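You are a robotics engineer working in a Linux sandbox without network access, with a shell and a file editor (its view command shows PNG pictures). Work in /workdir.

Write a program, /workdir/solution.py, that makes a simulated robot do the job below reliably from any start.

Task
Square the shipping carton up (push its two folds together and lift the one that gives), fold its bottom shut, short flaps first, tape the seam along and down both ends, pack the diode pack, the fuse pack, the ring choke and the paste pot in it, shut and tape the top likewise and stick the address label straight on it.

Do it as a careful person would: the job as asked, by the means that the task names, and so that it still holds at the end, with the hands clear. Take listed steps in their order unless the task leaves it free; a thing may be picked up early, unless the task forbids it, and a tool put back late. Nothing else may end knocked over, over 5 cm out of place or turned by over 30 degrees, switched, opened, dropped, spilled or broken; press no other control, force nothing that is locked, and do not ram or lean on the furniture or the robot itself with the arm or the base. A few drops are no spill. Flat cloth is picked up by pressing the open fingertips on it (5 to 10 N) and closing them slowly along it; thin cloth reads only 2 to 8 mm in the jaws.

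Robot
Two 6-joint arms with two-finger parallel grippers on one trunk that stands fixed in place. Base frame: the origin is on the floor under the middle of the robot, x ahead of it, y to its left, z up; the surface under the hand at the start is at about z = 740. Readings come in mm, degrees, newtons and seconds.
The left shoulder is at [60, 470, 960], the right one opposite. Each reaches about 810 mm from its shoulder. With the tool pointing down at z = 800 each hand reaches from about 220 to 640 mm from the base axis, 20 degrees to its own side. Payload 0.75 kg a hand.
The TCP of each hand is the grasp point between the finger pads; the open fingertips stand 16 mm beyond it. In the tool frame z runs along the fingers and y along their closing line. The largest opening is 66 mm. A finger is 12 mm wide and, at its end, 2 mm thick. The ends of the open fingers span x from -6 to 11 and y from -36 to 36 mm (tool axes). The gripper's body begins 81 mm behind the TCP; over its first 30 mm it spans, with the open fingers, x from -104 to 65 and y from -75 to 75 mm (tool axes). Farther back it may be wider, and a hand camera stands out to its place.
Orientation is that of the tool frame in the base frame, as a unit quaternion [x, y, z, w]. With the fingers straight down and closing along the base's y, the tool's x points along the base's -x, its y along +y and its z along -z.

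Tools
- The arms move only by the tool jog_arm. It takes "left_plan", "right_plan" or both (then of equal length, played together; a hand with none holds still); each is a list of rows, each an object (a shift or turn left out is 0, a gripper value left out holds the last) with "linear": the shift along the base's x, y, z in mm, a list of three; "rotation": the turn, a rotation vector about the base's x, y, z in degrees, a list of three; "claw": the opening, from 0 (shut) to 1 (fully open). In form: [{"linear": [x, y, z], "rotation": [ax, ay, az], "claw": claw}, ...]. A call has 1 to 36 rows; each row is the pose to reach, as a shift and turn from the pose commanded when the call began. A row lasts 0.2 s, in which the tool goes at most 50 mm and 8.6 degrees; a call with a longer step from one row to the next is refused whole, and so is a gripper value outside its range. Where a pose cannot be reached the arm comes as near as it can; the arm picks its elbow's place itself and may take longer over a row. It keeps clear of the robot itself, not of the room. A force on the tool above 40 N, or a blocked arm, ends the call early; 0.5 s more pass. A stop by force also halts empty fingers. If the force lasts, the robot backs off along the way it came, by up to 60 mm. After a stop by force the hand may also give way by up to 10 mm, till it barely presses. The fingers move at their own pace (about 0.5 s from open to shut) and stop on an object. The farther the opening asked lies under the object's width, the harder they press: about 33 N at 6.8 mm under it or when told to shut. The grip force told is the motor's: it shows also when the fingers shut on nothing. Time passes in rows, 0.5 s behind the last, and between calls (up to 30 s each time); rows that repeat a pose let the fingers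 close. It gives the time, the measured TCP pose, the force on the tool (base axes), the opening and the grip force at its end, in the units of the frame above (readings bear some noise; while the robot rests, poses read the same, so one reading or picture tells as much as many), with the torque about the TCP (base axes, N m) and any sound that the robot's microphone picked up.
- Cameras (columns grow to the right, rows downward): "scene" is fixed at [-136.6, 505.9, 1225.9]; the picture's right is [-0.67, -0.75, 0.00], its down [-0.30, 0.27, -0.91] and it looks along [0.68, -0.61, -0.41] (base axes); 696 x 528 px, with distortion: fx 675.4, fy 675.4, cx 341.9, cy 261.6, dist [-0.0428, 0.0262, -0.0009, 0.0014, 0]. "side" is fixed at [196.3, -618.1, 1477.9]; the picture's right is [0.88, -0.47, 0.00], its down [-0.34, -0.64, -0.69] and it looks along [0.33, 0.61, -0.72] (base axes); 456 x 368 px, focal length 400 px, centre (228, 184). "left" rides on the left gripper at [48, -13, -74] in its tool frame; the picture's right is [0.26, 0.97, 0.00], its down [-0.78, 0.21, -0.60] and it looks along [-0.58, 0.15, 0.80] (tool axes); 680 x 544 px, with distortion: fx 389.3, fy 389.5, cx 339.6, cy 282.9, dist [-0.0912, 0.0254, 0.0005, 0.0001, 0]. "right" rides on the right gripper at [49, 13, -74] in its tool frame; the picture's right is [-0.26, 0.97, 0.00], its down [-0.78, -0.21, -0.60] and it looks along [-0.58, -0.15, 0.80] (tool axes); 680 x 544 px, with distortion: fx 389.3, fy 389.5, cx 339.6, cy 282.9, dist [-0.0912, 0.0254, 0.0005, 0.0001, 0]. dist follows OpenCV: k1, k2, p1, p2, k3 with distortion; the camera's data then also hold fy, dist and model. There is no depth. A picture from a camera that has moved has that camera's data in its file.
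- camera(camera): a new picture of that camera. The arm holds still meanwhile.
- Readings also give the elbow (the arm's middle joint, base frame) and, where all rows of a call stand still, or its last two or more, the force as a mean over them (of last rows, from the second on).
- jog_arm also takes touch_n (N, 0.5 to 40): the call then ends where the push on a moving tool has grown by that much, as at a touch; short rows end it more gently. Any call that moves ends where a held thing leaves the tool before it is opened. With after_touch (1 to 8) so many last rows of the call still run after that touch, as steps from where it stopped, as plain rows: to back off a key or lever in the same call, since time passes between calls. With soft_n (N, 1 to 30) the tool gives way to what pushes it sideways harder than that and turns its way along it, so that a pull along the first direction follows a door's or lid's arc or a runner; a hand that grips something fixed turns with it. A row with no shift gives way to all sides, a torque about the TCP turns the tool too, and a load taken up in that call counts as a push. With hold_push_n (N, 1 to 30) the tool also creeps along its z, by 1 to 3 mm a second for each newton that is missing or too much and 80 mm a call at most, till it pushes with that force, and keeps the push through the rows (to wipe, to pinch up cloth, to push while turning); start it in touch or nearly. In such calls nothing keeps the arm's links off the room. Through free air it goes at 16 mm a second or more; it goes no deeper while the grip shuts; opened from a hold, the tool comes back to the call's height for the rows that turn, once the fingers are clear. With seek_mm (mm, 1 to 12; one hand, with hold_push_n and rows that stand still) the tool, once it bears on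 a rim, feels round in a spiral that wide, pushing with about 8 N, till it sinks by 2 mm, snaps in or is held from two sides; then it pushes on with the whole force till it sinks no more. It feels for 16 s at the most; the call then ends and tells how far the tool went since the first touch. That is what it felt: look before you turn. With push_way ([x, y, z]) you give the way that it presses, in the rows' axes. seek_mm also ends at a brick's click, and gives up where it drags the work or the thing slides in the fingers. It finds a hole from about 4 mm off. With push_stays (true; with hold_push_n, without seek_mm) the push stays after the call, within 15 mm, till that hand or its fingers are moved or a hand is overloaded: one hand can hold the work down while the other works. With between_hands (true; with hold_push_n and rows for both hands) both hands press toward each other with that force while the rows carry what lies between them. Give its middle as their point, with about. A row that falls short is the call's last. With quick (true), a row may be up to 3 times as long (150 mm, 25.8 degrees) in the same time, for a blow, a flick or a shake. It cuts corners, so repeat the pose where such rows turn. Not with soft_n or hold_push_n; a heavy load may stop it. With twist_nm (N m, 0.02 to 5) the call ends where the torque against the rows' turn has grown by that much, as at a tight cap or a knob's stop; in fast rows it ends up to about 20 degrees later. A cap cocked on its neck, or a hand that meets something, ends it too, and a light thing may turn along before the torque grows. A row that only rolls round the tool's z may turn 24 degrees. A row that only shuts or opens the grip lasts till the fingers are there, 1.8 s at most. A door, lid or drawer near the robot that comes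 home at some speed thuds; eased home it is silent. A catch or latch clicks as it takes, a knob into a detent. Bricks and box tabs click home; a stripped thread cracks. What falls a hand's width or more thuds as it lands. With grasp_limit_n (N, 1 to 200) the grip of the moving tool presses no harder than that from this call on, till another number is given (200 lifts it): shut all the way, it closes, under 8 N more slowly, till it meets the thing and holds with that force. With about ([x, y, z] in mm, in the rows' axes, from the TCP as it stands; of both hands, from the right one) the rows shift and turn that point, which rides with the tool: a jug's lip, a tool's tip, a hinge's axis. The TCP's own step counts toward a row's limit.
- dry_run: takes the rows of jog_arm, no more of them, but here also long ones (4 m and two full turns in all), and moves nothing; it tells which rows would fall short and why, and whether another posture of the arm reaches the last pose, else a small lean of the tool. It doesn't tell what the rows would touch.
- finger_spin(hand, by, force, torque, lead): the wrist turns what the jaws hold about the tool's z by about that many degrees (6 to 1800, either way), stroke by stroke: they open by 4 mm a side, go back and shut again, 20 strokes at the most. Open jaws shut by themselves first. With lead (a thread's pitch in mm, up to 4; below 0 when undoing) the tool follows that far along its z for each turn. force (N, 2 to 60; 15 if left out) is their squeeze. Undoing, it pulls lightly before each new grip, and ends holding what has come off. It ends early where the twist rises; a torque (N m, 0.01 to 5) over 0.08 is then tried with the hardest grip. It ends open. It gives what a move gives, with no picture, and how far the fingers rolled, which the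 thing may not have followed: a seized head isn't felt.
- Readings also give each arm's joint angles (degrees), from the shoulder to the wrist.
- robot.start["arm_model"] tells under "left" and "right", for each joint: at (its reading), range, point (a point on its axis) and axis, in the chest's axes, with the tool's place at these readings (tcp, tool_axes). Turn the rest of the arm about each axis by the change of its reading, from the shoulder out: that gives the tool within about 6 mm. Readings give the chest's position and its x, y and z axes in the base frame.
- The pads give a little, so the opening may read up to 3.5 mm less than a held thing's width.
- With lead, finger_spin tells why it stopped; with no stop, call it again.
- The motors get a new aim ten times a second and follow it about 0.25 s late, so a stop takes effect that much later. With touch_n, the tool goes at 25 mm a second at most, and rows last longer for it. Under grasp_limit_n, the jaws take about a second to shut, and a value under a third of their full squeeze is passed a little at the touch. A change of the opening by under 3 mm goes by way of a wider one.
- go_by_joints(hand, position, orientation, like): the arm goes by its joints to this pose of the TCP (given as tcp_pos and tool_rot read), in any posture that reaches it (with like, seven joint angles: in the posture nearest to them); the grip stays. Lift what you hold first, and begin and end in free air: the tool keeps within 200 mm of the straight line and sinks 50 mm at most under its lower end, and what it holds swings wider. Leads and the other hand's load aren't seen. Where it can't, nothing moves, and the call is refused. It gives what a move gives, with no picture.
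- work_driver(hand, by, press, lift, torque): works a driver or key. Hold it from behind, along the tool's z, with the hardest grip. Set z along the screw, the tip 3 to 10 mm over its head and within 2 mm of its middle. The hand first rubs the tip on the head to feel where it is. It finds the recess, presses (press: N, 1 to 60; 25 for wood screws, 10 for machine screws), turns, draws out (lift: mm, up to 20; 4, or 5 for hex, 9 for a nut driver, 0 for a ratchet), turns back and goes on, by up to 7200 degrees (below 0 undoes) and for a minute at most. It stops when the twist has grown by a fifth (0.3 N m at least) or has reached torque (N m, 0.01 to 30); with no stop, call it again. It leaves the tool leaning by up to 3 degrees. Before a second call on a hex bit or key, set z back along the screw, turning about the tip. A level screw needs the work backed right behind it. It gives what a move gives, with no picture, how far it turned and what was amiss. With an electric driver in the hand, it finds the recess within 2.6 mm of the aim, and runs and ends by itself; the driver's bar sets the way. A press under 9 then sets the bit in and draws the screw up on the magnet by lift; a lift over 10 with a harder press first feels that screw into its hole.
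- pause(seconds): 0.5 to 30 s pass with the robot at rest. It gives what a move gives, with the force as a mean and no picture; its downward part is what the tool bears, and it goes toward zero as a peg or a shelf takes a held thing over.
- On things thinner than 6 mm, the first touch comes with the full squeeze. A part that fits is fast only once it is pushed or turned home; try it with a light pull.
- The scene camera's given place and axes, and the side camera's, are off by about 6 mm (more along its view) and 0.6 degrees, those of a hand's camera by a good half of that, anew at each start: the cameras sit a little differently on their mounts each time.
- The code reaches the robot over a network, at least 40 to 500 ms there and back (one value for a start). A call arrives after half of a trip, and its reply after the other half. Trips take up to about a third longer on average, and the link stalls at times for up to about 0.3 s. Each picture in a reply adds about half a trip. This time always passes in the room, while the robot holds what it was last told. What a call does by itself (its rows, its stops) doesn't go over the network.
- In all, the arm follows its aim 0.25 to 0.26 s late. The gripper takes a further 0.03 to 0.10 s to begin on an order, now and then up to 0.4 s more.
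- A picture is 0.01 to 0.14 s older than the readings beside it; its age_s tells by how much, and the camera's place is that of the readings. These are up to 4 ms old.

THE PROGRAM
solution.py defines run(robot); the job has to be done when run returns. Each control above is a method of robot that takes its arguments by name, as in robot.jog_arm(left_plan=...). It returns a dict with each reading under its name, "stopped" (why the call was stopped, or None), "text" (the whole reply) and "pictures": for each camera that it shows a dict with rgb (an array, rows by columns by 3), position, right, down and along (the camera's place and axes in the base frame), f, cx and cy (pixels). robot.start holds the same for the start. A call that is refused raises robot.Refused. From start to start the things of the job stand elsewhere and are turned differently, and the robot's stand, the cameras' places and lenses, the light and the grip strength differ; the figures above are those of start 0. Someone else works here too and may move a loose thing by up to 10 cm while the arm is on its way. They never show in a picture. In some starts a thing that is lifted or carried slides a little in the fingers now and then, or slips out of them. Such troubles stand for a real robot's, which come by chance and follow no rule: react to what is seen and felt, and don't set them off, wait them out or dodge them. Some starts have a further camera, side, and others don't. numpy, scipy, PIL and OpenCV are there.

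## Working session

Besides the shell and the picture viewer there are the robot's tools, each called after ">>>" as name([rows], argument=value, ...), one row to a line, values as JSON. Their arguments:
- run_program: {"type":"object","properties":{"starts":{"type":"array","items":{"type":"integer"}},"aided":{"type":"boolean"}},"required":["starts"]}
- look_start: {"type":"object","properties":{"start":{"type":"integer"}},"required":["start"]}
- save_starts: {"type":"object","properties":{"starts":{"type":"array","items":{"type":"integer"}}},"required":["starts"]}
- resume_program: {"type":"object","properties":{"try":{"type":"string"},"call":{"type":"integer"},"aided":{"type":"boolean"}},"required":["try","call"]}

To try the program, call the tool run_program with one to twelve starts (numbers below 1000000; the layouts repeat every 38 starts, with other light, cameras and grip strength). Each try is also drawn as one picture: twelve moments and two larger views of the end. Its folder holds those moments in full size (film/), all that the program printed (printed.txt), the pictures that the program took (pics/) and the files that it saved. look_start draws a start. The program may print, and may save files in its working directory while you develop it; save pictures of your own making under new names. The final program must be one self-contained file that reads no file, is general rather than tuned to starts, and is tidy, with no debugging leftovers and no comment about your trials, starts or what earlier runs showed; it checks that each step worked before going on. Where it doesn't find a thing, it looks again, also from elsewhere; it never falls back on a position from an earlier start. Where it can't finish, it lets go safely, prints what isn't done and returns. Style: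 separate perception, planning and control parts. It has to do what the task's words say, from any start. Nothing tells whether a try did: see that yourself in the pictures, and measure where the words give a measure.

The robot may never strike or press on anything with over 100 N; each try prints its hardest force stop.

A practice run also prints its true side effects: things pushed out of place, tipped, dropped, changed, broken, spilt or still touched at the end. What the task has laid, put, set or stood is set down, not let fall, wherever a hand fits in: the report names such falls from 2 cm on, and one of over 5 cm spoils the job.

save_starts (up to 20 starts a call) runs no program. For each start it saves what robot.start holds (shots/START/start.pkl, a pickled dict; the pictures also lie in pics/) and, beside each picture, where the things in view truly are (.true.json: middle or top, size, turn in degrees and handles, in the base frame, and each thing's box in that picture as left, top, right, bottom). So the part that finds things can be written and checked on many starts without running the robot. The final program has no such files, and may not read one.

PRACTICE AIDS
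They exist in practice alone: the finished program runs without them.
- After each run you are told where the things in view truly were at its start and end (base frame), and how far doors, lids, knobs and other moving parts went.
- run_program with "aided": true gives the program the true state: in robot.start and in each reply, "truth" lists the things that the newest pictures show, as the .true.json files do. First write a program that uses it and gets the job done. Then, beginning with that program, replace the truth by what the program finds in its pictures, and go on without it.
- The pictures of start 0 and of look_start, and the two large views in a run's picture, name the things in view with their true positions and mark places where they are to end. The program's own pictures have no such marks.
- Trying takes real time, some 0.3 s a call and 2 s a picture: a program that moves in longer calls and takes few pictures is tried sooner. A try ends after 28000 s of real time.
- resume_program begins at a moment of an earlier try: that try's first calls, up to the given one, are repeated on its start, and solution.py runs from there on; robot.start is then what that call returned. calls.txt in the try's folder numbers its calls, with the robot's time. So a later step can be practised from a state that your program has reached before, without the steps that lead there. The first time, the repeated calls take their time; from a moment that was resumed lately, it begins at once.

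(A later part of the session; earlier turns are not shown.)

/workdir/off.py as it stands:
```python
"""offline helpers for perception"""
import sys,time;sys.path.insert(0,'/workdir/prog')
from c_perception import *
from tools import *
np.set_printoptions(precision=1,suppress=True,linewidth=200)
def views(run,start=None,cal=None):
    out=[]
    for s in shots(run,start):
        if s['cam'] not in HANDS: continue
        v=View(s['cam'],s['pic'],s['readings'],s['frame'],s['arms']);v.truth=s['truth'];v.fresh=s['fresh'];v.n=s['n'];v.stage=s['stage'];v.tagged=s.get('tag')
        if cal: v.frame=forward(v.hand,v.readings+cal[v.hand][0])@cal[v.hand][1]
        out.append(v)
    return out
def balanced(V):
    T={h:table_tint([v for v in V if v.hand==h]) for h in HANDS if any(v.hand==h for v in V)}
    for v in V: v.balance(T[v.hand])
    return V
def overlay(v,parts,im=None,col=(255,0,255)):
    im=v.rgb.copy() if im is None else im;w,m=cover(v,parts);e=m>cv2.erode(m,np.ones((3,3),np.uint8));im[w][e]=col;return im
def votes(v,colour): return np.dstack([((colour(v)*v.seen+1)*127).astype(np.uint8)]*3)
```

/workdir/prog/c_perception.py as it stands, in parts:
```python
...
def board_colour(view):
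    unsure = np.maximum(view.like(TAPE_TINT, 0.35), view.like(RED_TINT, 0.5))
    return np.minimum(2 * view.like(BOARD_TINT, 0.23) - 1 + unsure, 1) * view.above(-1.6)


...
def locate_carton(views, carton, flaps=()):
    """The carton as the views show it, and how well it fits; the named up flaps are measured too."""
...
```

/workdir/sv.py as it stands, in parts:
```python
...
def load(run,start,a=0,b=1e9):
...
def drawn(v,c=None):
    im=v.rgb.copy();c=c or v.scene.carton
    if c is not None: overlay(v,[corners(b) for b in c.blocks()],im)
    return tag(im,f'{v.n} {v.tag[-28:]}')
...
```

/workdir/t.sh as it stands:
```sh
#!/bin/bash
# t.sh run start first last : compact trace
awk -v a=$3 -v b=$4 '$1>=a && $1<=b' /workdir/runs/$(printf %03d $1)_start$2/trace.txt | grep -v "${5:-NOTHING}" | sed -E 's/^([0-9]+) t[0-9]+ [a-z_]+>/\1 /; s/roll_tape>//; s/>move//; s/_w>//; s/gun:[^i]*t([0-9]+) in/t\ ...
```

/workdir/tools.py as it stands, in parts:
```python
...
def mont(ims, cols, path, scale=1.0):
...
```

View /workdir/tmp/a.png

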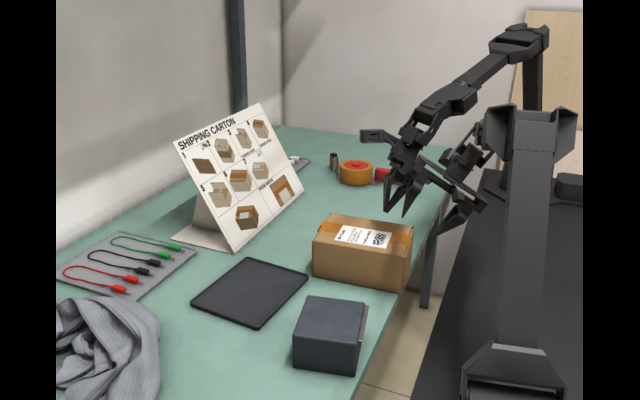

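```bash
cd /workdir; awk '/== 14/,/== 15/' runs/071_start39/out.txt | cut -c1-170; ./t.sh 71 39 503 516 | cut -c1-200;  awk '/== 14/,/== 15/' runs/071_start41/out.txt | cut -c1-170; ./t.sh 71 41 566 579 | cut -c1-200
```

```text
== 14 folding the short top flaps call 485 t0 real 1931
485   draw [ 406. -168.] -45
498   see mine[ 355 -219  792]y-45 sk90 up[0 0 0 0] -> mine[ 356 -221  792]y-44 sk90 up[0 0 0 0] | true  c[ 356 -222  787]y136t90
519   see mine[ 356 -221  792]y-44 sk90 up[73 73  0  0] -> mine[ 355 -221  792]y-44 sk90 up[92 15  0  0] | true ltf=79 rtf=69 c[ 357 -223  787]y136t90
TROUBLE a short flap sprang back @ 519 fold_short_flaps>_t
525   see mine[ 355 -221  792]y-44 sk90 up[92 15  0  0] -> mine[ 355 -220  792]y-44 sk90 up[92 15  5  2] | true ltf=79 rtf=69 c[ 357 -223  787]y136t90
545   see mine[ 355 -220  792]y-44 sk90 up[73 73  0  0] -> mine[ 354 -218  792]y-43 sk90 up[92 29  0  0] | true ltf=79 rtf=69 c[ 358 -221  787]y137t90
TROUBLE a short flap sprang back @ 545 fold_short_flaps>_t
551   see mine[ 354 -218  792]y-43 sk90 up[92 29  0  0] -> mine[ 355 -218  792]y-43 sk90 up[92 29  5  2] | true ltf=79 rtf=69 c[ 358 -221  787]y137t90
570   see mine[ 355 -218  792]y-43 sk90 up[73 73  0  0] -> mine[ 357 -217  792]y-42 sk90 up[92 56  0  0] | true ltf=79 rtf=69 c[ 359 -220  787]y138t90
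== 15 folding the long top flaps call 570 t0 real 2198
503 approach |l [318 -82 885] e[2 1 1] F[-4 11 2] g0.0/24 |r [497 -257 878] e[-1 0 -6] F[8 2 2] g0.0/25 c[356 -222 787]y136t90 
504 approach>settle |l [316 -82 882] e[0 0 -2] F[2 -5 2] g0.0/24 |r [497 -258 885] e[0 0 1] F[0 1 -7] g0.0/25 c[356 -222 787]y136t90 
505 approach>settle |l [316 -82 882] e[0 0 -1] F[0 3 -1] g0.0/24 c[356 -222 787]y136t90 
506 approach>settle |r [499 -258 885] e[1 0 2] F[-1 -1 1] g0.0/25 c[356 -222 787]y136t90 
507 move |l [328 -96 884] e[-2 1 1] F[-4 13 0] g0.0/24 |r [483 -243 886] e[0 1 3] F[16 6 -1] g0.0/26 c[356 -222 787]y136t90 
508 move |l [345 -114 878] e[-4 1 -1] F[-7 18 1] g0.0/24 |r [469 -232 885] e[5 -7 5] F[17 4 0] g0.0/26 ltf=15 rtf=26 c[356 -223 787]y136t90 
509 move |l [361 -127 862] e[-3 1 0] F[-7 17 3] g0.0/23 |r [452 -217 869] e[4 -7 7] F[6 -1 5] g0.0/24 ltf=44 rtf=54 c[356 -223 787]y136t90 
510 move |l [369 -134 839] e[-1 0 0] F[-6 13 5] g0.0/24 |r [443 -206 843] e[0 -2 5] F[2 0 8] g0.0/25 ltf=78 rtf=82 c[357 -223 787]y136t90 
511 move |l [368 -132 816] e[1 -1 2] F[3 -6 6] g0.0/24 |r [443 -207 819] e[-1 -1 5] F[0 1 7] g0.0/26 ltf=109 rtf=108 c[357 -223 787]y136t90 
512 move |l [364 -128 810] e[5 -4 13] F[9 -19 2] g0.0/24 |r [449 -211 805] e[-3 2 6] F[-14 -3 7] g0.0/25 ltf=131 rtf=116 c[356 -223 787]y136t90 
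514 move |l [362 -128 857] e[-2 0 -5] F[7 -17 -5] g0.0/24 |r [448 -209 865] e[-1 1 3] F[0 0 -6] g0.0/26 ltf=79 rtf=69 c[357 -223 787]y136t90 
515 leave |l [334 -102 903] e[-2 -1 -5] F[6 -15 -3] g0.0/24 |r [462 -226 923] e[-1 -2 4] F[1 1 -6] g0.0/25 ltf=79 rtf=69 c[357 -223 787]y136t90 
516 see>see_carton>look>travel |l [323 5 1046] e[0 -2 -1] F[0 -1 -4] g66.2/0 ltf=79 rtf=69 c[357 -223 787]y136t90 
== 14 folding the short top flaps call 548 t0 real 2211
548   draw [ 430. -168.] -50
561   see mine[ 375 -214  786]y-50 sk90 up[0 0 0 0] -> mine[ 378 -217  786]y-49 sk90 up[0 0 0 0] | true  c[ 378 -219  787]y130t90
582   see mine[ 378 -217  786]y-49 sk90 up[73 73  0  0] -> mine[ 378 -215  786]y-49 sk90 up[92 18  0  0] | true ltf=80 rtf=65 c[ 380 -219  787]y131t90
TROUBLE a short flap sprang back @ 582 fold_short_flaps>_t
588   see mine[ 378 -215  786]y-49 sk90 up[92 18  0  0] -> mine[ 378 -216  786]y-49 sk90 up[92 18  0  0] | true ltf=80 rtf=65 c[ 380 -219  787]y131t90
607   see mine[ 378 -216  786]y-49 sk90 up[73 73  0  0] -> mine[ 379 -214  786]y-48 sk90 up[92 67  0  0] | true ltf=80 rtf=68 c[ 381 -218  787]y132t90
== 15 folding the long top flaps call 607 t0 real 2435
566 approach |l [351 -74 878] e[2 -1 0] F[-5 11 2] g0.2/25 |r [516 -265 877] e[1 2 -1] F[4 0 3] g0.1/26 c[378 -219 787]y130t90 
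567 approach>settle |l [349 -75 876] e[0 -1 -2] F[6 -14 -3] g0.2/26 |r [515 -265 875] e[0 1 -2] F[15 5 -2] g0.1/26 c[378 -219 787]y130t90 
568 approach>settle |l [349 -74 877] e[-1 0 -1] F[5 -9 -5] g0.2/25 |r [515 -267 878] e[-1 -1 0] F[18 5 -1] g0.1/26 c[378 -219 787]y130t90 
569 move |l [361 -88 878] e[-2 1 0] F[-6 12 0] g0.2/26 |r [502 -253 877] e[-1 -1 0] F[18 6 -1] g0.1/26 c[378 -219 787]y130t90 
570 move |l [377 -108 872] e[-3 2 -1] F[-9 18 1] g0.2/26 |r [490 -242 876] e[5 -11 2] F[18 1 0] g0.1/26 ltf=14 rtf=28 c[379 -220 787]y130t90 
571 move |l [391 -122 855] e[-3 3 -1] F[-11 18 3] g0.2/26 |r [474 -223 859] e[3 -8 3] F[4 -2 6] g0.1/26 ltf=48 rtf=57 c[379 -220 787]y130t90 
572 move |l [398 -130 835] e[-2 1 1] F[-7 14 5] g0.2/26 |r [466 -213 835] e[1 -5 2] F[2 -2 8] g0.1/26 ltf=81 rtf=84 c[379 -220 787]y130t90 
573 move |l [396 -129 812] e[-1 0 3] F[1 -3 6] g0.2/25 |r [467 -215 811] e[0 -4 2] F[-2 0 6] g0.1/26 ltf=115 rtf=111 c[379 -220 787]y130t90 
574 move |l [395 -128 814] e[4 -6 21] F[10 -19 4] g0.2/26 |r [473 -215 799] e[-1 2 6] F[-18 -3 10] g0.1/26 ltf=132 rtf=110 c[379 -220 787]y130t90 
576 move |l [393 -124 851] e[-1 1 -5] F[8 -17 -5] g0.2/26 |r [470 -217 856] e[0 -2 0] F[-1 0 -5] g0.1/26 ltf=80 rtf=65 c[380 -219 787]y131t90 
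577 leave |l [367 -95 899] e[-1 1 -3] F[7 -14 -3] g0.2/26 |r [484 -231 914] e[0 -2 1] F[1 0 -6] g0.1/26 ltf=80 rtf=65 c[380 -219 787]y131t90 
579 see>see_carton>look>travel |l [324 -4 1036] e[-1 1 -2] F[5 -12 1] g65.8/0 ltf=80 rtf=65 c[380 -219 787]y131t90 
```

```bash
cd /workdir; sed -n 270,320p prog/c_perception.py; cat > tmp/u5.py <<'E'
from sv import *
ims=[]
for n,a,b in ((39,517,519),(41,580,582)):
    V=load(71,n,a,b); c=V[0].scene.carton
    for up in ((73,73,0,0),(73,15,0,0),(73,0,0,0),(0,73,0,0),(92,15,0,0)):
        print(n,up,round(locate_carton(V,replace(c,up=up))[1],3))
    for v in V:
        ims.append(drawn(v)); ims.append(np.repeat((127+127*board_colour(v).clip(-1,1)).astype(np.uint8)[...,None],3,2))
mont([cv2.resize(i,(680,544)) for i in ims],4,'tmp/a.png',.6)
E
./py tmp/u5.py
```

```text
def cover(view, parts):
    """A window of the picture and the mask, in it, of the convex parts."""
    outlines = [view.project(part) for part in parts]
    spread = np.vstack(outlines)
    low = np.clip(spread.min(0) - 12, 0, np.subtract(PICTURE, 1)).astype(int)
    high = np.clip(spread.max(0) + 12, low + 1, PICTURE).astype(int)
    mask = np.zeros((high - low)[::-1], np.uint8)
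    for outline in outlines:
        cv2.fillConvexPoly(mask, cv2.convexHull(((outline - low) * 8).astype(np.int32)), 1, cv2.LINE_8, 3)
    return np.s_[low[1]:high[1], low[0]:high[0]], mask


def fit(views, colour, shape, steps, rounds=6):
    """The values, sought from zero on, at which the parts shape(values) cover the colour best.

    Also returns how well they do: the agreement just inside and outside the outline, from -1 to 1.
    """
    maps = [(colour(view) * view.seen).astype(np.float32) for view in views]

    def score(values):
        parts = shape(values)
        covers = [cover(view, parts) for view in views]
        return sum(cv2.mean(votes[window], mask)[0] * cv2.countNonZero(mask) for votes, (window, mask) in zip(maps, covers))

    values, steps = np.zeros(len(steps)), np.array(steps, float)
    best = score(values)
    for _ in range(rounds):
        for _ in range(8):
            start = values
            for step in np.diag(steps)[steps > 0]:
                for trial in (values + step, values - step):
                    if (found := score(trial)) > best:
                        values, best = trial, found
                        break
            if values is start:
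                break
            if (found := score(2 * values - start)) > best:
                values, best = 2 * values - start, found
        steps /= 2
    inside, outside = [], []
    for view, votes in zip(views, maps):
        window, mask = cover(view, shape(values))
        rim, seen = np.ones((11, 11), np.uint8), view.seen[window]
        inside.append(votes[window][seen & (mask > cv2.erode(mask, rim))])
        outside.append(votes[window][seen & (mask < cv2.dilate(mask, rim))])
    inside, outside = np.concatenate(inside), np.concatenate(outside)
    return values, (inside.mean() - outside.mean()) / 2 if min(len(inside), len(outside)) > 250 else -1.0


39 (73, 73, 0, 0) 0.533
39 (73, 15, 0, 0) 0.537
39 (73, 0, 0, 0) 0.493
39 (0, 73, 0, 0) 0.469
39 (92, 15, 0, 0) 0.551
41 (73, 73, 0, 0) 0.665
41 (73, 15, 0, 0) 0.661
41 (73, 0, 0, 0) 0.598
41 (0, 73, 0, 0) 0.615
41 (92, 15, 0, 0) 0.666
```

View /workdir/tmp/a.png

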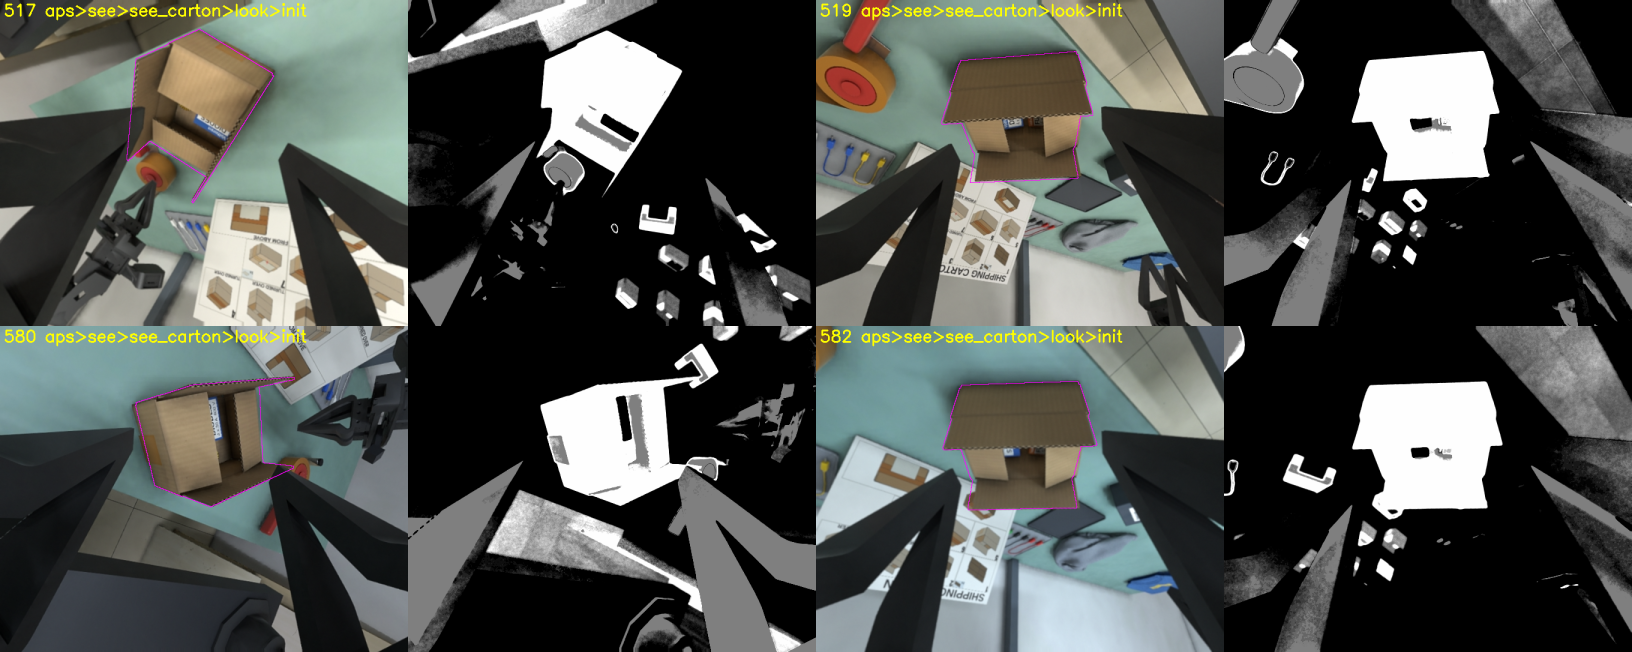

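```bash
cd /workdir; ./t.sh 71 16 262 283 "settle" | cut -c1-170; echo; ./t.sh 71 16 340 349 | cut -c1-170; echo;  ./t.sh 71 16 403 418 | cut -c1-170
```

```text
262 roll |r [493 -100 1119] e[1 -1 1] F[2 0 8] g19.6/25 btf=-2 c[377 -202 856]y-1t90 t94 tool[-54 16 -16] M0.22 heard: rip
263 lay_top><genexpr>>lay>roll |r [453 -102 1118] e[3 -3 0] F[12 3 2] g19.6/25 btf=-2 c[377 -202 856]y-1t90 t93 tool[-53 16 -15] M0.02 heard: rip
264 lay_top><genexpr>>lay>roll |r [408 -100 1118] e[4 -3 0] F[11 4 2] g19.6/25 btf=-2 c[377 -202 856]y-1t90 t93 tool[-53 16 -15] M-0.03 heard: rip
265 lift_off |l [330 -123 916] e[-2 0 -6] F[-1 -2 -6] g65.5/0 c[377 -200 856]y-1t90 t93 tool[-54 16 -15] M0.00
266 lift_off |l [324 -121 954] e[2 2 -5] F[-1 -1 -6] g65.5/0 c[377 -200 856]y-1t90 t93 tool[-54 16 -15] M-0.02 heard: rip
268 press_top>travel |l [378 -71 938] e[2 1 -1] F[2 -3 4] g0.0/18 c[377 -200 856]y-1t90 t93 tool[-53 16 -16] M0.01
269 press_top |l [375 -71 908] e[-1 1 -2] F[-3 4 16] g0.0/18 btf=-2 c[377 -203 856]y-1t90 t92 tool[-53 16 -16] M0.05
270 lay_top><genexpr>>lay>roll |r [350 -98 1118] e[3 -2 0] F[10 3 2] g19.6/25 btf=-2 c[377 -203 856]y-1t90 t92 tool[-53 16 -15] M-0.01 heard: rip, rip
271 lay_top><genexpr>>lay>roll |r [291 -97 1117] e[2 -2 -1] F[8 4 0] g19.6/25 btf=-2 c[377 -203 856]y-1t90 t92 tool[-52 16 -15] M-0.04 heard: rip, rip
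272 roll |r [285 -96 1128] e[2 -1 -1] F[1 0 -11] g19.6/25 btf=-2 c[377 -203 856]y-1t90 t92 tool[-52 17 -15] M0.08
273 roll |r [117 -92 1046] e[2 -1 0] F[2 0 3] g19.6/25 btf=-2 c[377 -203 856]y-1t90 t89 tool[-49 17 -14] M0.31
274 lay_near_end>roll |r [116 -92 1037] e[1 -1 0] F[0 1 3] g19.6/25 btf=-2 c[377 -203 856]y-1t90 t89 tool[-50 16 -14] M0.31
275 lay_near_end>press>roll |r [133 -92 1036] e[2 -1 -1] F[-8 -7 -1] g20.1/24 btf=-2 c[377 -203 856]y-1t90 t89 tool[-51 15 -14] M0.71
276 lay_near_end>press>roll |r [135 -92 1036] e[5 -1 -1] F[-6 -5 -3] g20.2/25 btf=-2 c[377 -203 856]y-1t90 t90 tool[-51 13 -15] M0.79
277 lay_near_end>press>roll |r [140 -93 1036] e[9 -2 -1] F[-7 -6 -4] g21.3/26 btf=-2 c[377 -203 856]y-1t90 t91 tool[-52 9 -18] M0.82
278 lay_near_end>press>roll |r [143 -93 1037] e[12 -2 0] F[-8 -4 -3] g21.8/25 btf=-2 c[377 -203 856]y-1t90 t92 tool[-52 8 -19] M0.99
279 lay_near_end>press>roll |r [143 -92 1037] e[12 -2 0] F[-6 -4 -3] g21.8/25 btf=-2 c[377 -203 856]y-1t90 t92 tool[-52 7 -20] M0.90
280 lay_near_end>press>roll |r [145 -93 1037] e[14 -2 0] F[-8 -6 -1] g22.8/25 btf=-2 c[377 -203 856]y-1t90 t92 tool[-52 6 -19] M1.07 heard: rip
281 lay_near_end>roll |r [147 -93 1028] e[16 -2 1] F[-4 1 3] g23.0/25 btf=-2 c[377 -203 856]y-1t90 t92 tool[-53 5 -19] M0.93
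282 lay_near_end>roll |r [147 -94 1017] e[16 -3 0] F[-4 2 4] g23.0/25 btf=-2 c[377 -203 856]y-1t90 t92 tool[-53 5 -18] M0.94 heard: rip
283 lay_near_end>roll |r [147 -93 1008] e[16 -3 0] F[-3 2 3] g23.0/25 btf=-2 c[377 -203 856]y-1t90 t92 tool[-53 5 -18] M0.93

341 roll |r [100 -97 1027] e[0 1 -4] F[0 0 4] g19.6/25 btf=-2 c[378 -203 856]y-1t90 t87 tool[-49 17 -16] M0.31
342 lay_near_end>roll |r [100 -97 1022] e[0 0 -3] F[-1 2 2] g19.6/25 btf=-2 c[378 -203 856]y-1t90 t87 tool[-49 17 -16] M0.32
343 lay_near_end>press>roll |r [117 -98 1022] e[2 0 -4] F[-6 -5 -4] g20.0/25 c[378 -203 856]y-1t90 t87 tool[-49 16 -16] M0.64
344 lay_near_end>press>roll |r [119 -98 1021] e[4 0 -4] F[-6 -6 -3] g19.9/25 c[378 -203 856]y-1t90 t88 tool[-50 15 -16] M0.77
345 lay_near_end>press>roll |r [124 -99 1021] e[9 -1 -4] F[-5 -6 -1] g20.9/25 c[378 -203 856]y-1t90 t89 tool[-50 11 -21] M0.70
346 lay_near_end>press>roll |r [126 -98 1021] e[11 -1 -4] F[-8 -4 -2] g21.6/25 c[378 -203 856]y-1t90 t90 tool[-50 9 -21] M0.95 heard: rip
347 lay_near_end>roll |r [128 -99 1014] e[12 -2 -1] F[-4 3 4] g21.9/26 c[378 -202 856]y-1t90 t91 tool[-50 7 -22] M0.80
348 lay_near_end>roll |r [128 -99 1004] e[13 -2 -2] F[-3 3 2] g21.9/26 c[378 -202 856]y-1t90 t91 tool[-51 8 -22] M0.84
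349 lay_near_end>roll |r [128 -98 994] e[13 -1 -2] F[-3 2 3] g21.9/25 c[378 -202 856]y-1t90 t91 tool[-50 8 -21] M0.88 heard: rip

403 lay>roll |r [516 -93 1092] e[-1 5 -9] F[8 0 -12] g20.7/25 c[378 -200 856]y-1t90 t90 tool[-54 21 -19] M-0.86 heard: rip, rip
404 roll |r [495 -96 1123] e[3 1 -6] F[18 5 -6] g19.8/26 c[378 -200 856]y-1t90 t91 tool[-56 16 -19] M0.12
405 roll |r [494 -98 1121] e[2 0 4] F[6 3 12] g19.4/25 c[378 -200 856]y-1t90 t91 tool[-56 16 -19] M0.19 heard: rip
406 lay_top><genexpr>>lay>roll |r [453 -99 1121] e[3 -2 0] F[11 3 4] g19.4/25 c[378 -200 856]y-1t90 t90 tool[-57 16 -19] M-0.06 heard: rip
407 lay_top><genexpr>>lay>roll |r [408 -99 1121] e[3 -1 0] F[10 4 4] g19.4/25 c[378 -200 856]y-1t90 t90 tool[-56 15 -19] M-0.03 heard: rip
408 lift_off |l [336 -125 917] e[1 1 -5] F[1 0 -6] g65.6/0 btf=2 c[378 -199 856]y-1t90 t90 tool[-56 16 -18] M-0.10
409 lift_off |l [326 -125 956] e[1 1 -4] F[0 -1 -6] g65.6/0 c[378 -199 856]y-1t90 t90 tool[-56 15 -19] M-0.02
411 press_top>travel |l [377 -73 939] e[0 -1 0] F[-7 10 0] g0.0/20 btf=2 c[378 -200 856]y-1t90 t90 tool[-56 16 -18] M-0.01
412 press_top |l [375 -72 908] e[-1 0 -1] F[-2 3 15] g0.0/20 c[378 -202 856]y-1t90 t90 tool[-56 16 -19] M0.05 heard: rip
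413 lay_top><genexpr>>lay>roll |r [348 -98 1120] e[3 -1 0] F[9 3 4] g19.4/25 c[378 -202 856]y-1t90 t90 tool[-55 15 -18] M-0.06 heard: rip, rip
414 lay_top><genexpr>>lay>roll |r [288 -98 1119] e[3 -1 -1] F[9 5 3] g19.4/25 c[378 -203 856]y-1t90 t89 tool[-55 15 -18] M-0.12 heard: rip, rip
415 roll |r [281 -97 1126] e[2 0 -4] F[9 5 -8] g19.4/26 c[378 -203 856]y-1t90 t89 tool[-55 16 -18] M0.11 heard: rip
417 roll |r [90 -96 1011] e[1 1 -3] F[2 1 3] g19.4/25 c[378 -203 856]y-1t90 t87 tool[-53 17 -17] M0.38
418 lay_near_end>roll |r [90 -95 1004] e[1 1 -3] F[1 1 3] g19.4/25 c[378 -203 856]y-1t90 t87 tool[-52 17 -17] M0.36
```

```bash
cd /workdir; ./t.sh 71 22 645 659 "settle" | cut -c1-170; echo; ./t.sh 71 27 620 634 settle | cut -c1-170
```

```text
645 fetch_gun |r [480 -496 998] e[0 -2 -2] F[0 0 -13] g20.0/33 c[393 -203 787]y178t90 t91 tool[-54 14 -21] M0.08
646 move |r [544 -212 1006] e[-2 2 3] F[-13 -2 0] g20.0/32 c[393 -203 787]y178t90 t91 tool[-53 13 -20] M0.10
647 roll |r [543 -103 1005] e[-2 2 2] F[-13 -5 -2] g20.0/33 c[393 -203 787]y178t90 t91 tool[-52 13 -20] M0.07
651 press>roll |r [528 -105 1002] e[2 -1 -1] F[18 4 -11] g20.1/33 c[393 -203 787]y178t90 t91 tool[-52 15 -20] M-0.77 heard: rip
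652 lay>roll |r [528 -104 1030] e[2 0 -5] F[5 0 -13] g20.1/33 c[393 -203 787]y178t90 t91 tool[-51 15 -20] M-0.61
653 roll |r [547 -105 1005] e[2 0 2] F[-15 -5 0] g20.1/33 c[393 -203 787]y178t90 t91 tool[-53 14 -20] M0.14
657 press>roll |r [525 -104 1004] e[-1 0 1] F[13 3 -10] g20.1/33 c[393 -203 787]y178t90 t91 tool[-52 14 -20] M-0.71 heard: rip
658 press>roll |r [525 -104 1004] e[-1 0 1] F[14 4 -11] g20.0/33 c[393 -203 787]y178t90 t91 tool[-51 15 -20] M-0.94
659 lay>roll |r [524 -102 1036] e[-2 2 1] F[6 -1 -10] g20.0/33 c[393 -203 787]y178t90 t92 tool[-52 16 -20] M-0.71 heard: rip

620 move |r [548 -220 1002] e[-1 0 1] F[-11 0 0] g19.7/30 c[402 -198 787]y177t90 t91 tool[-52 21 -14] M0.10
621 roll |r [548 -110 1004] e[-2 1 3] F[-12 -4 0] g19.7/30 c[402 -198 787]y177t90 t91 tool[-51 20 -14] M0.02
625 press>roll |r [533 -111 997] e[2 -2 -3] F[13 3 -11] g19.8/30 c[402 -198 787]y177t90 t91 tool[-51 21 -14] M-0.70
626 press>roll |r [532 -111 998] e[2 -2 -3] F[8 1 -10] g19.9/30 c[402 -198 787]y177t90 t91 tool[-51 21 -13] M-0.81 heard: rip
627 lay>roll |r [532 -108 1029] e[2 1 -4] F[7 -1 -12] g19.9/30 c[402 -198 787]y177t90 t90 tool[-51 22 -14] M-0.70
628 roll |r [552 -111 1002] e[3 -1 1] F[-11 -4 -1] g19.7/30 c[402 -198 787]y177t90 t91 tool[-51 21 -13] M0.12 heard: snap
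632 press>roll |r [530 -110 1002] e[-1 0 1] F[9 2 -10] g19.8/30 c[402 -198 787]y177t90 t91 tool[-51 21 -14] M-0.72 heard: rip
633 press>roll |r [529 -109 1003] e[-1 0 2] F[14 2 -10] g19.9/30 c[402 -198 787]y177t90 t91 tool[-51 22 -14] M-0.89
634 lay>roll |r [528 -108 1036] e[-2 1 3] F[7 0 -10] g19.9/30 c[402 -198 787]y177t90 t91 tool[-51 23 -14] M-0.67 heard: rip
```

```bash
cd /workdir; grep -c "fold did not give" runs/070_start*/out.txt runs/06[5-9]_start*/out.txt | grep -v ":0"; for n in 39 22 29 13 41; do echo "# $n"; ./t.sh 71 $n 60 135 | awk '/feel_down/{f=1} f' | grep -v "travel\|withdraw\|look" | cut -c1-150 | awk '/feel_down/{l=$0;next} {if(l)print l; l=""; print}' | grep -v "leave" | head -8; done
```

```text
# 39
82 feel_down |l [547 78 744] e[0 -1 5] F[-12 9 11] g0.0/26 |r [481 -289 744] e[2 0 6] F[-14 -5 17] g0.0/23 lw=2 c[525 -38 742]y-99t0 
83 move |l [545 77 745] e[0 2 2] F[-4 3 -4] g0.0/26 |r [481 -287 749] e[1 -1 -1] F[0 0 -6] g0.0/23 lw=2 c[525 -38 742]y-99t0 
84 settle |r [480 -286 749] e[0 0 0] F[11 3 -6] g0.0/24 lw=2 c[525 -38 742]y-99t0 
85 move |l [547 72 745] e[3 5 2] F[-12 9 6] g0.0/26 |r [482 -277 751] e[0 0 1] F[-9 -3 3] g0.0/23 lw=2 c[525 -37 742]y-99t0 
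86 stay |r [480 -273 750] e[-2 5 0] F[-12 -16 4] g0.0/24 |l [547 69 745] e[3 3 1] F[7 9 3] g0.0/25 lw=2 c[526 -34 743]y-100t0 
87 move |l [547 69 745] e[3 3 1] F[5 8 3] g0.0/25 |r [479 -272 768] e[-3 3 -1] F[-3 -13 -7] g0.0/23 lw=2 c[526 -34 748]y-100t2 
88 move |l [547 69 745] e[3 3 1] F[5 10 4] g0.0/26 |r [486 -269 805] e[2 -4 1] F[-3 -16 -5] g0.0/23 lw=2 c[528 -33 759]y-99t9 
89 move |l [547 70 745] e[3 3 1] F[4 11 5] g0.0/25 |r [480 -272 753] e[-2 6 3] F[1 -12 5] g0.0/23 lw=4 c[526 -33 743]y-100t1 
# 22
98 feel_down |r [429 -371 743] e[0 0 7] F[-15 -4 28] g0.0/26 lw=2 c[434 -117 742]y-93t0 
99 move |l [444 -3 743] e[-1 -2 2] F[2 -1 -4] g0.1/23 |r [426 -367 747] e[-3 1 -2] F[2 1 -8] g0.0/25 lw=2 c[434 -117 742]y-93t0 
100 settle |r [430 -367 749] e[0 1 0] F[1 0 -5] g0.0/26 lw=2 c[434 -117 742]y-93t0 
101 move |l [448 -9 743] e[3 1 1] F[-8 9 4] g0.1/23 |r [433 -359 750] e[3 0 1] F[-4 -1 1] g0.0/26 lw=2 c[434 -117 742]y-93t0 
102 stay |r [436 -358 751] e[6 1 2] F[-1 -15 -1] g0.0/26 |l [446 -10 743] e[2 0 1] F[2 11 5] g0.1/22 lw=2 c[434 -116 742]y-92t0 
103 move |l [447 -10 743] e[2 0 1] F[1 13 6] g0.1/22 |r [435 -357 770] e[5 -1 2] F[0 -14 -7] g0.0/26 lw=2 c[434 -116 747]y-93t3 
104 move |l [447 -10 743] e[2 0 1] F[-1 14 7] g0.1/23 |r [436 -352 806] e[5 -7 2] F[-1 -16 -4] g0.0/25 lw=2 c[434 -116 758]y-92t9 
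105 move |l [447 -10 743] e[2 0 1] F[-2 15 8] g0.1/23 |r [431 -358 750] e[2 1 1] F[0 -14 5] g0.0/26 lw=3 c[433 -116 742]y-93t0 
# 29
96 feel_down |l [445 36 743] e[1 -1 5] F[-11 11 12] g0.0/25 |r [453 -336 742] e[1 1 5] F[-15 -6 20] g0.0/25 lw=2 c[443 -80 742]y-89t0 
97 move |l [446 34 745] e[2 0 3] F[-4 5 -2] g0.0/26 |r [453 -332 748] e[0 2 1] F[4 0 -6] g0.0/25 lw=2 c[443 -80 742]y-89t0 
98 settle |r [452 -333 747] e[-1 0 0] F[8 1 -4] g0.0/25 lw=2 c[443 -80 742]y-89t0 
99 settle |r [452 -334 747] e[0 0 0] F[0 0 0] g0.0/25 lw=2 c[443 -80 742]y-89t0 
100 move |l [446 27 743] e[2 2 1] F[-7 10 4] g0.0/26 |r [452 -326 746] e[-1 -1 -1] F[-5 -2 4] g0.0/25 lw=2 c[443 -80 742]y-89t0 
101 stay |l [448 26 743] e[4 1 2] F[-2 12 8] g0.0/26 |r [452 -324 746] e[-1 1 -1] F[-7 -15 3] g0.0/25 lw=2 c[443 -79 742]y-89t0 
102 move |l [448 25 744] e[4 0 2] F[0 12 6] g0.0/26 |r [453 -323 766] e[1 0 0] F[6 -14 -7] g0.0/25 lw=2 c[444 -79 748]y-88t3 
103 move |l [449 26 744] e[4 1 2] F[-4 18 8] g0.0/25 |r [454 -318 803] e[2 -6 1] F[0 -17 -5] g0.0/25 lw=2 c[445 -78 758]y-88t10 
# 13
99 feel_down |l [470 7 742] e[0 -2 4] F[-7 7 9] g0.1/26 |r [498 -362 742] e[1 -1 4] F[-11 -2 12] g0.0/26 lw=2 c[483 -108 742]y-87t0 
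100 move |l [470 7 742] e[0 1 1] F[-11 10 5] g0.1/25 |r [497 -359 747] e[0 -1 0] F[6 0 -7] g0.0/26 lw=2 c[483 -108 742]y-87t0 
101 settle |r [496 -357 747] e[-1 0 0] F[12 -1 -6] g0.0/26 lw=2 c[483 -108 742]y-87t0 
102 move |l [474 0 742] e[3 3 1] F[-11 11 6] g0.1/26 |r [495 -349 748] e[-1 0 0] F[0 -1 -4] g0.0/26 lw=2 c[483 -108 742]y-87t0 
103 stay |l [474 -1 742] e[3 2 1] F[-5 16 6] g0.1/26 |r [497 -346 748] e[1 3 1] F[6 -13 -4] g0.0/25 lw=2 c[483 -106 742]y-87t0 
104 move |l [474 -1 742] e[3 2 1] F[-4 16 6] g0.1/26 |r [495 -344 767] e[-1 3 0] F[2 -14 -7] g0.0/26 lw=11 c[483 -106 742]y-87t0 
105 move |l [474 -1 742] e[3 2 1] F[-5 15 5] g0.1/25 |r [495 -331 806] e[0 5 4] F[1 -13 -2] g0.0/26 lw=28 c[483 -106 742]y-87t0 
106 move |l [474 -1 742] e[3 2 1] F[-3 13 6] g0.1/26 |r [494 -316 829] e[0 8 6] F[1 -10 0] g0.0/25 lw=39 c[483 -107 742]y-87t0 
# 41
97 feel_down |l [469 -13 739] e[0 -2 7] F[-11 13 12] g0.0/26 lw=2 c[451 -128 742]y-100t0 
98 move |l [468 -14 740] e[0 -1 2] F[3 -2 -4] g0.0/26 |r [411 -378 745] e[2 -2 1] F[-1 0 -6] g0.3/26 lw=2 c[451 -128 742]y-100t0 
99 settle |r [409 -375 745] e[-1 1 0] F[5 0 -7] g0.3/26 lw=2 c[451 -128 742]y-100t0 
100 settle |r [409 -375 745] e[-1 1 0] F[-2 0 -2] g0.3/26 lw=2 c[451 -128 742]y-100t0 
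101 settle |r [408 -376 744] e[-1 0 -1] F[-5 1 4] g0.3/26 lw=2 c[451 -128 742]y-100t0 
102 move |l [468 -21 739] e[2 1 1] F[-11 13 5] g0.0/26 |r [410 -368 743] e[-1 -1 -2] F[-6 0 5] g0.3/25 lw=2 c[451 -128 742]y-100t0 
103 stay |l [468 -22 739] e[2 0 2] F[-2 15 5] g0.0/26 |r [411 -367 743] e[0 1 -2] F[-10 -13 5] g0.3/26 lw=2 c[452 -127 742]y-100t0 
104 move |l [468 -22 739] e[2 0 2] F[-4 17 6] g0.0/26 |r [411 -364 763] e[0 1 -1] F[-3 -15 -6] g0.3/26 lw=10 c[452 -127 742]y-100t0 
```

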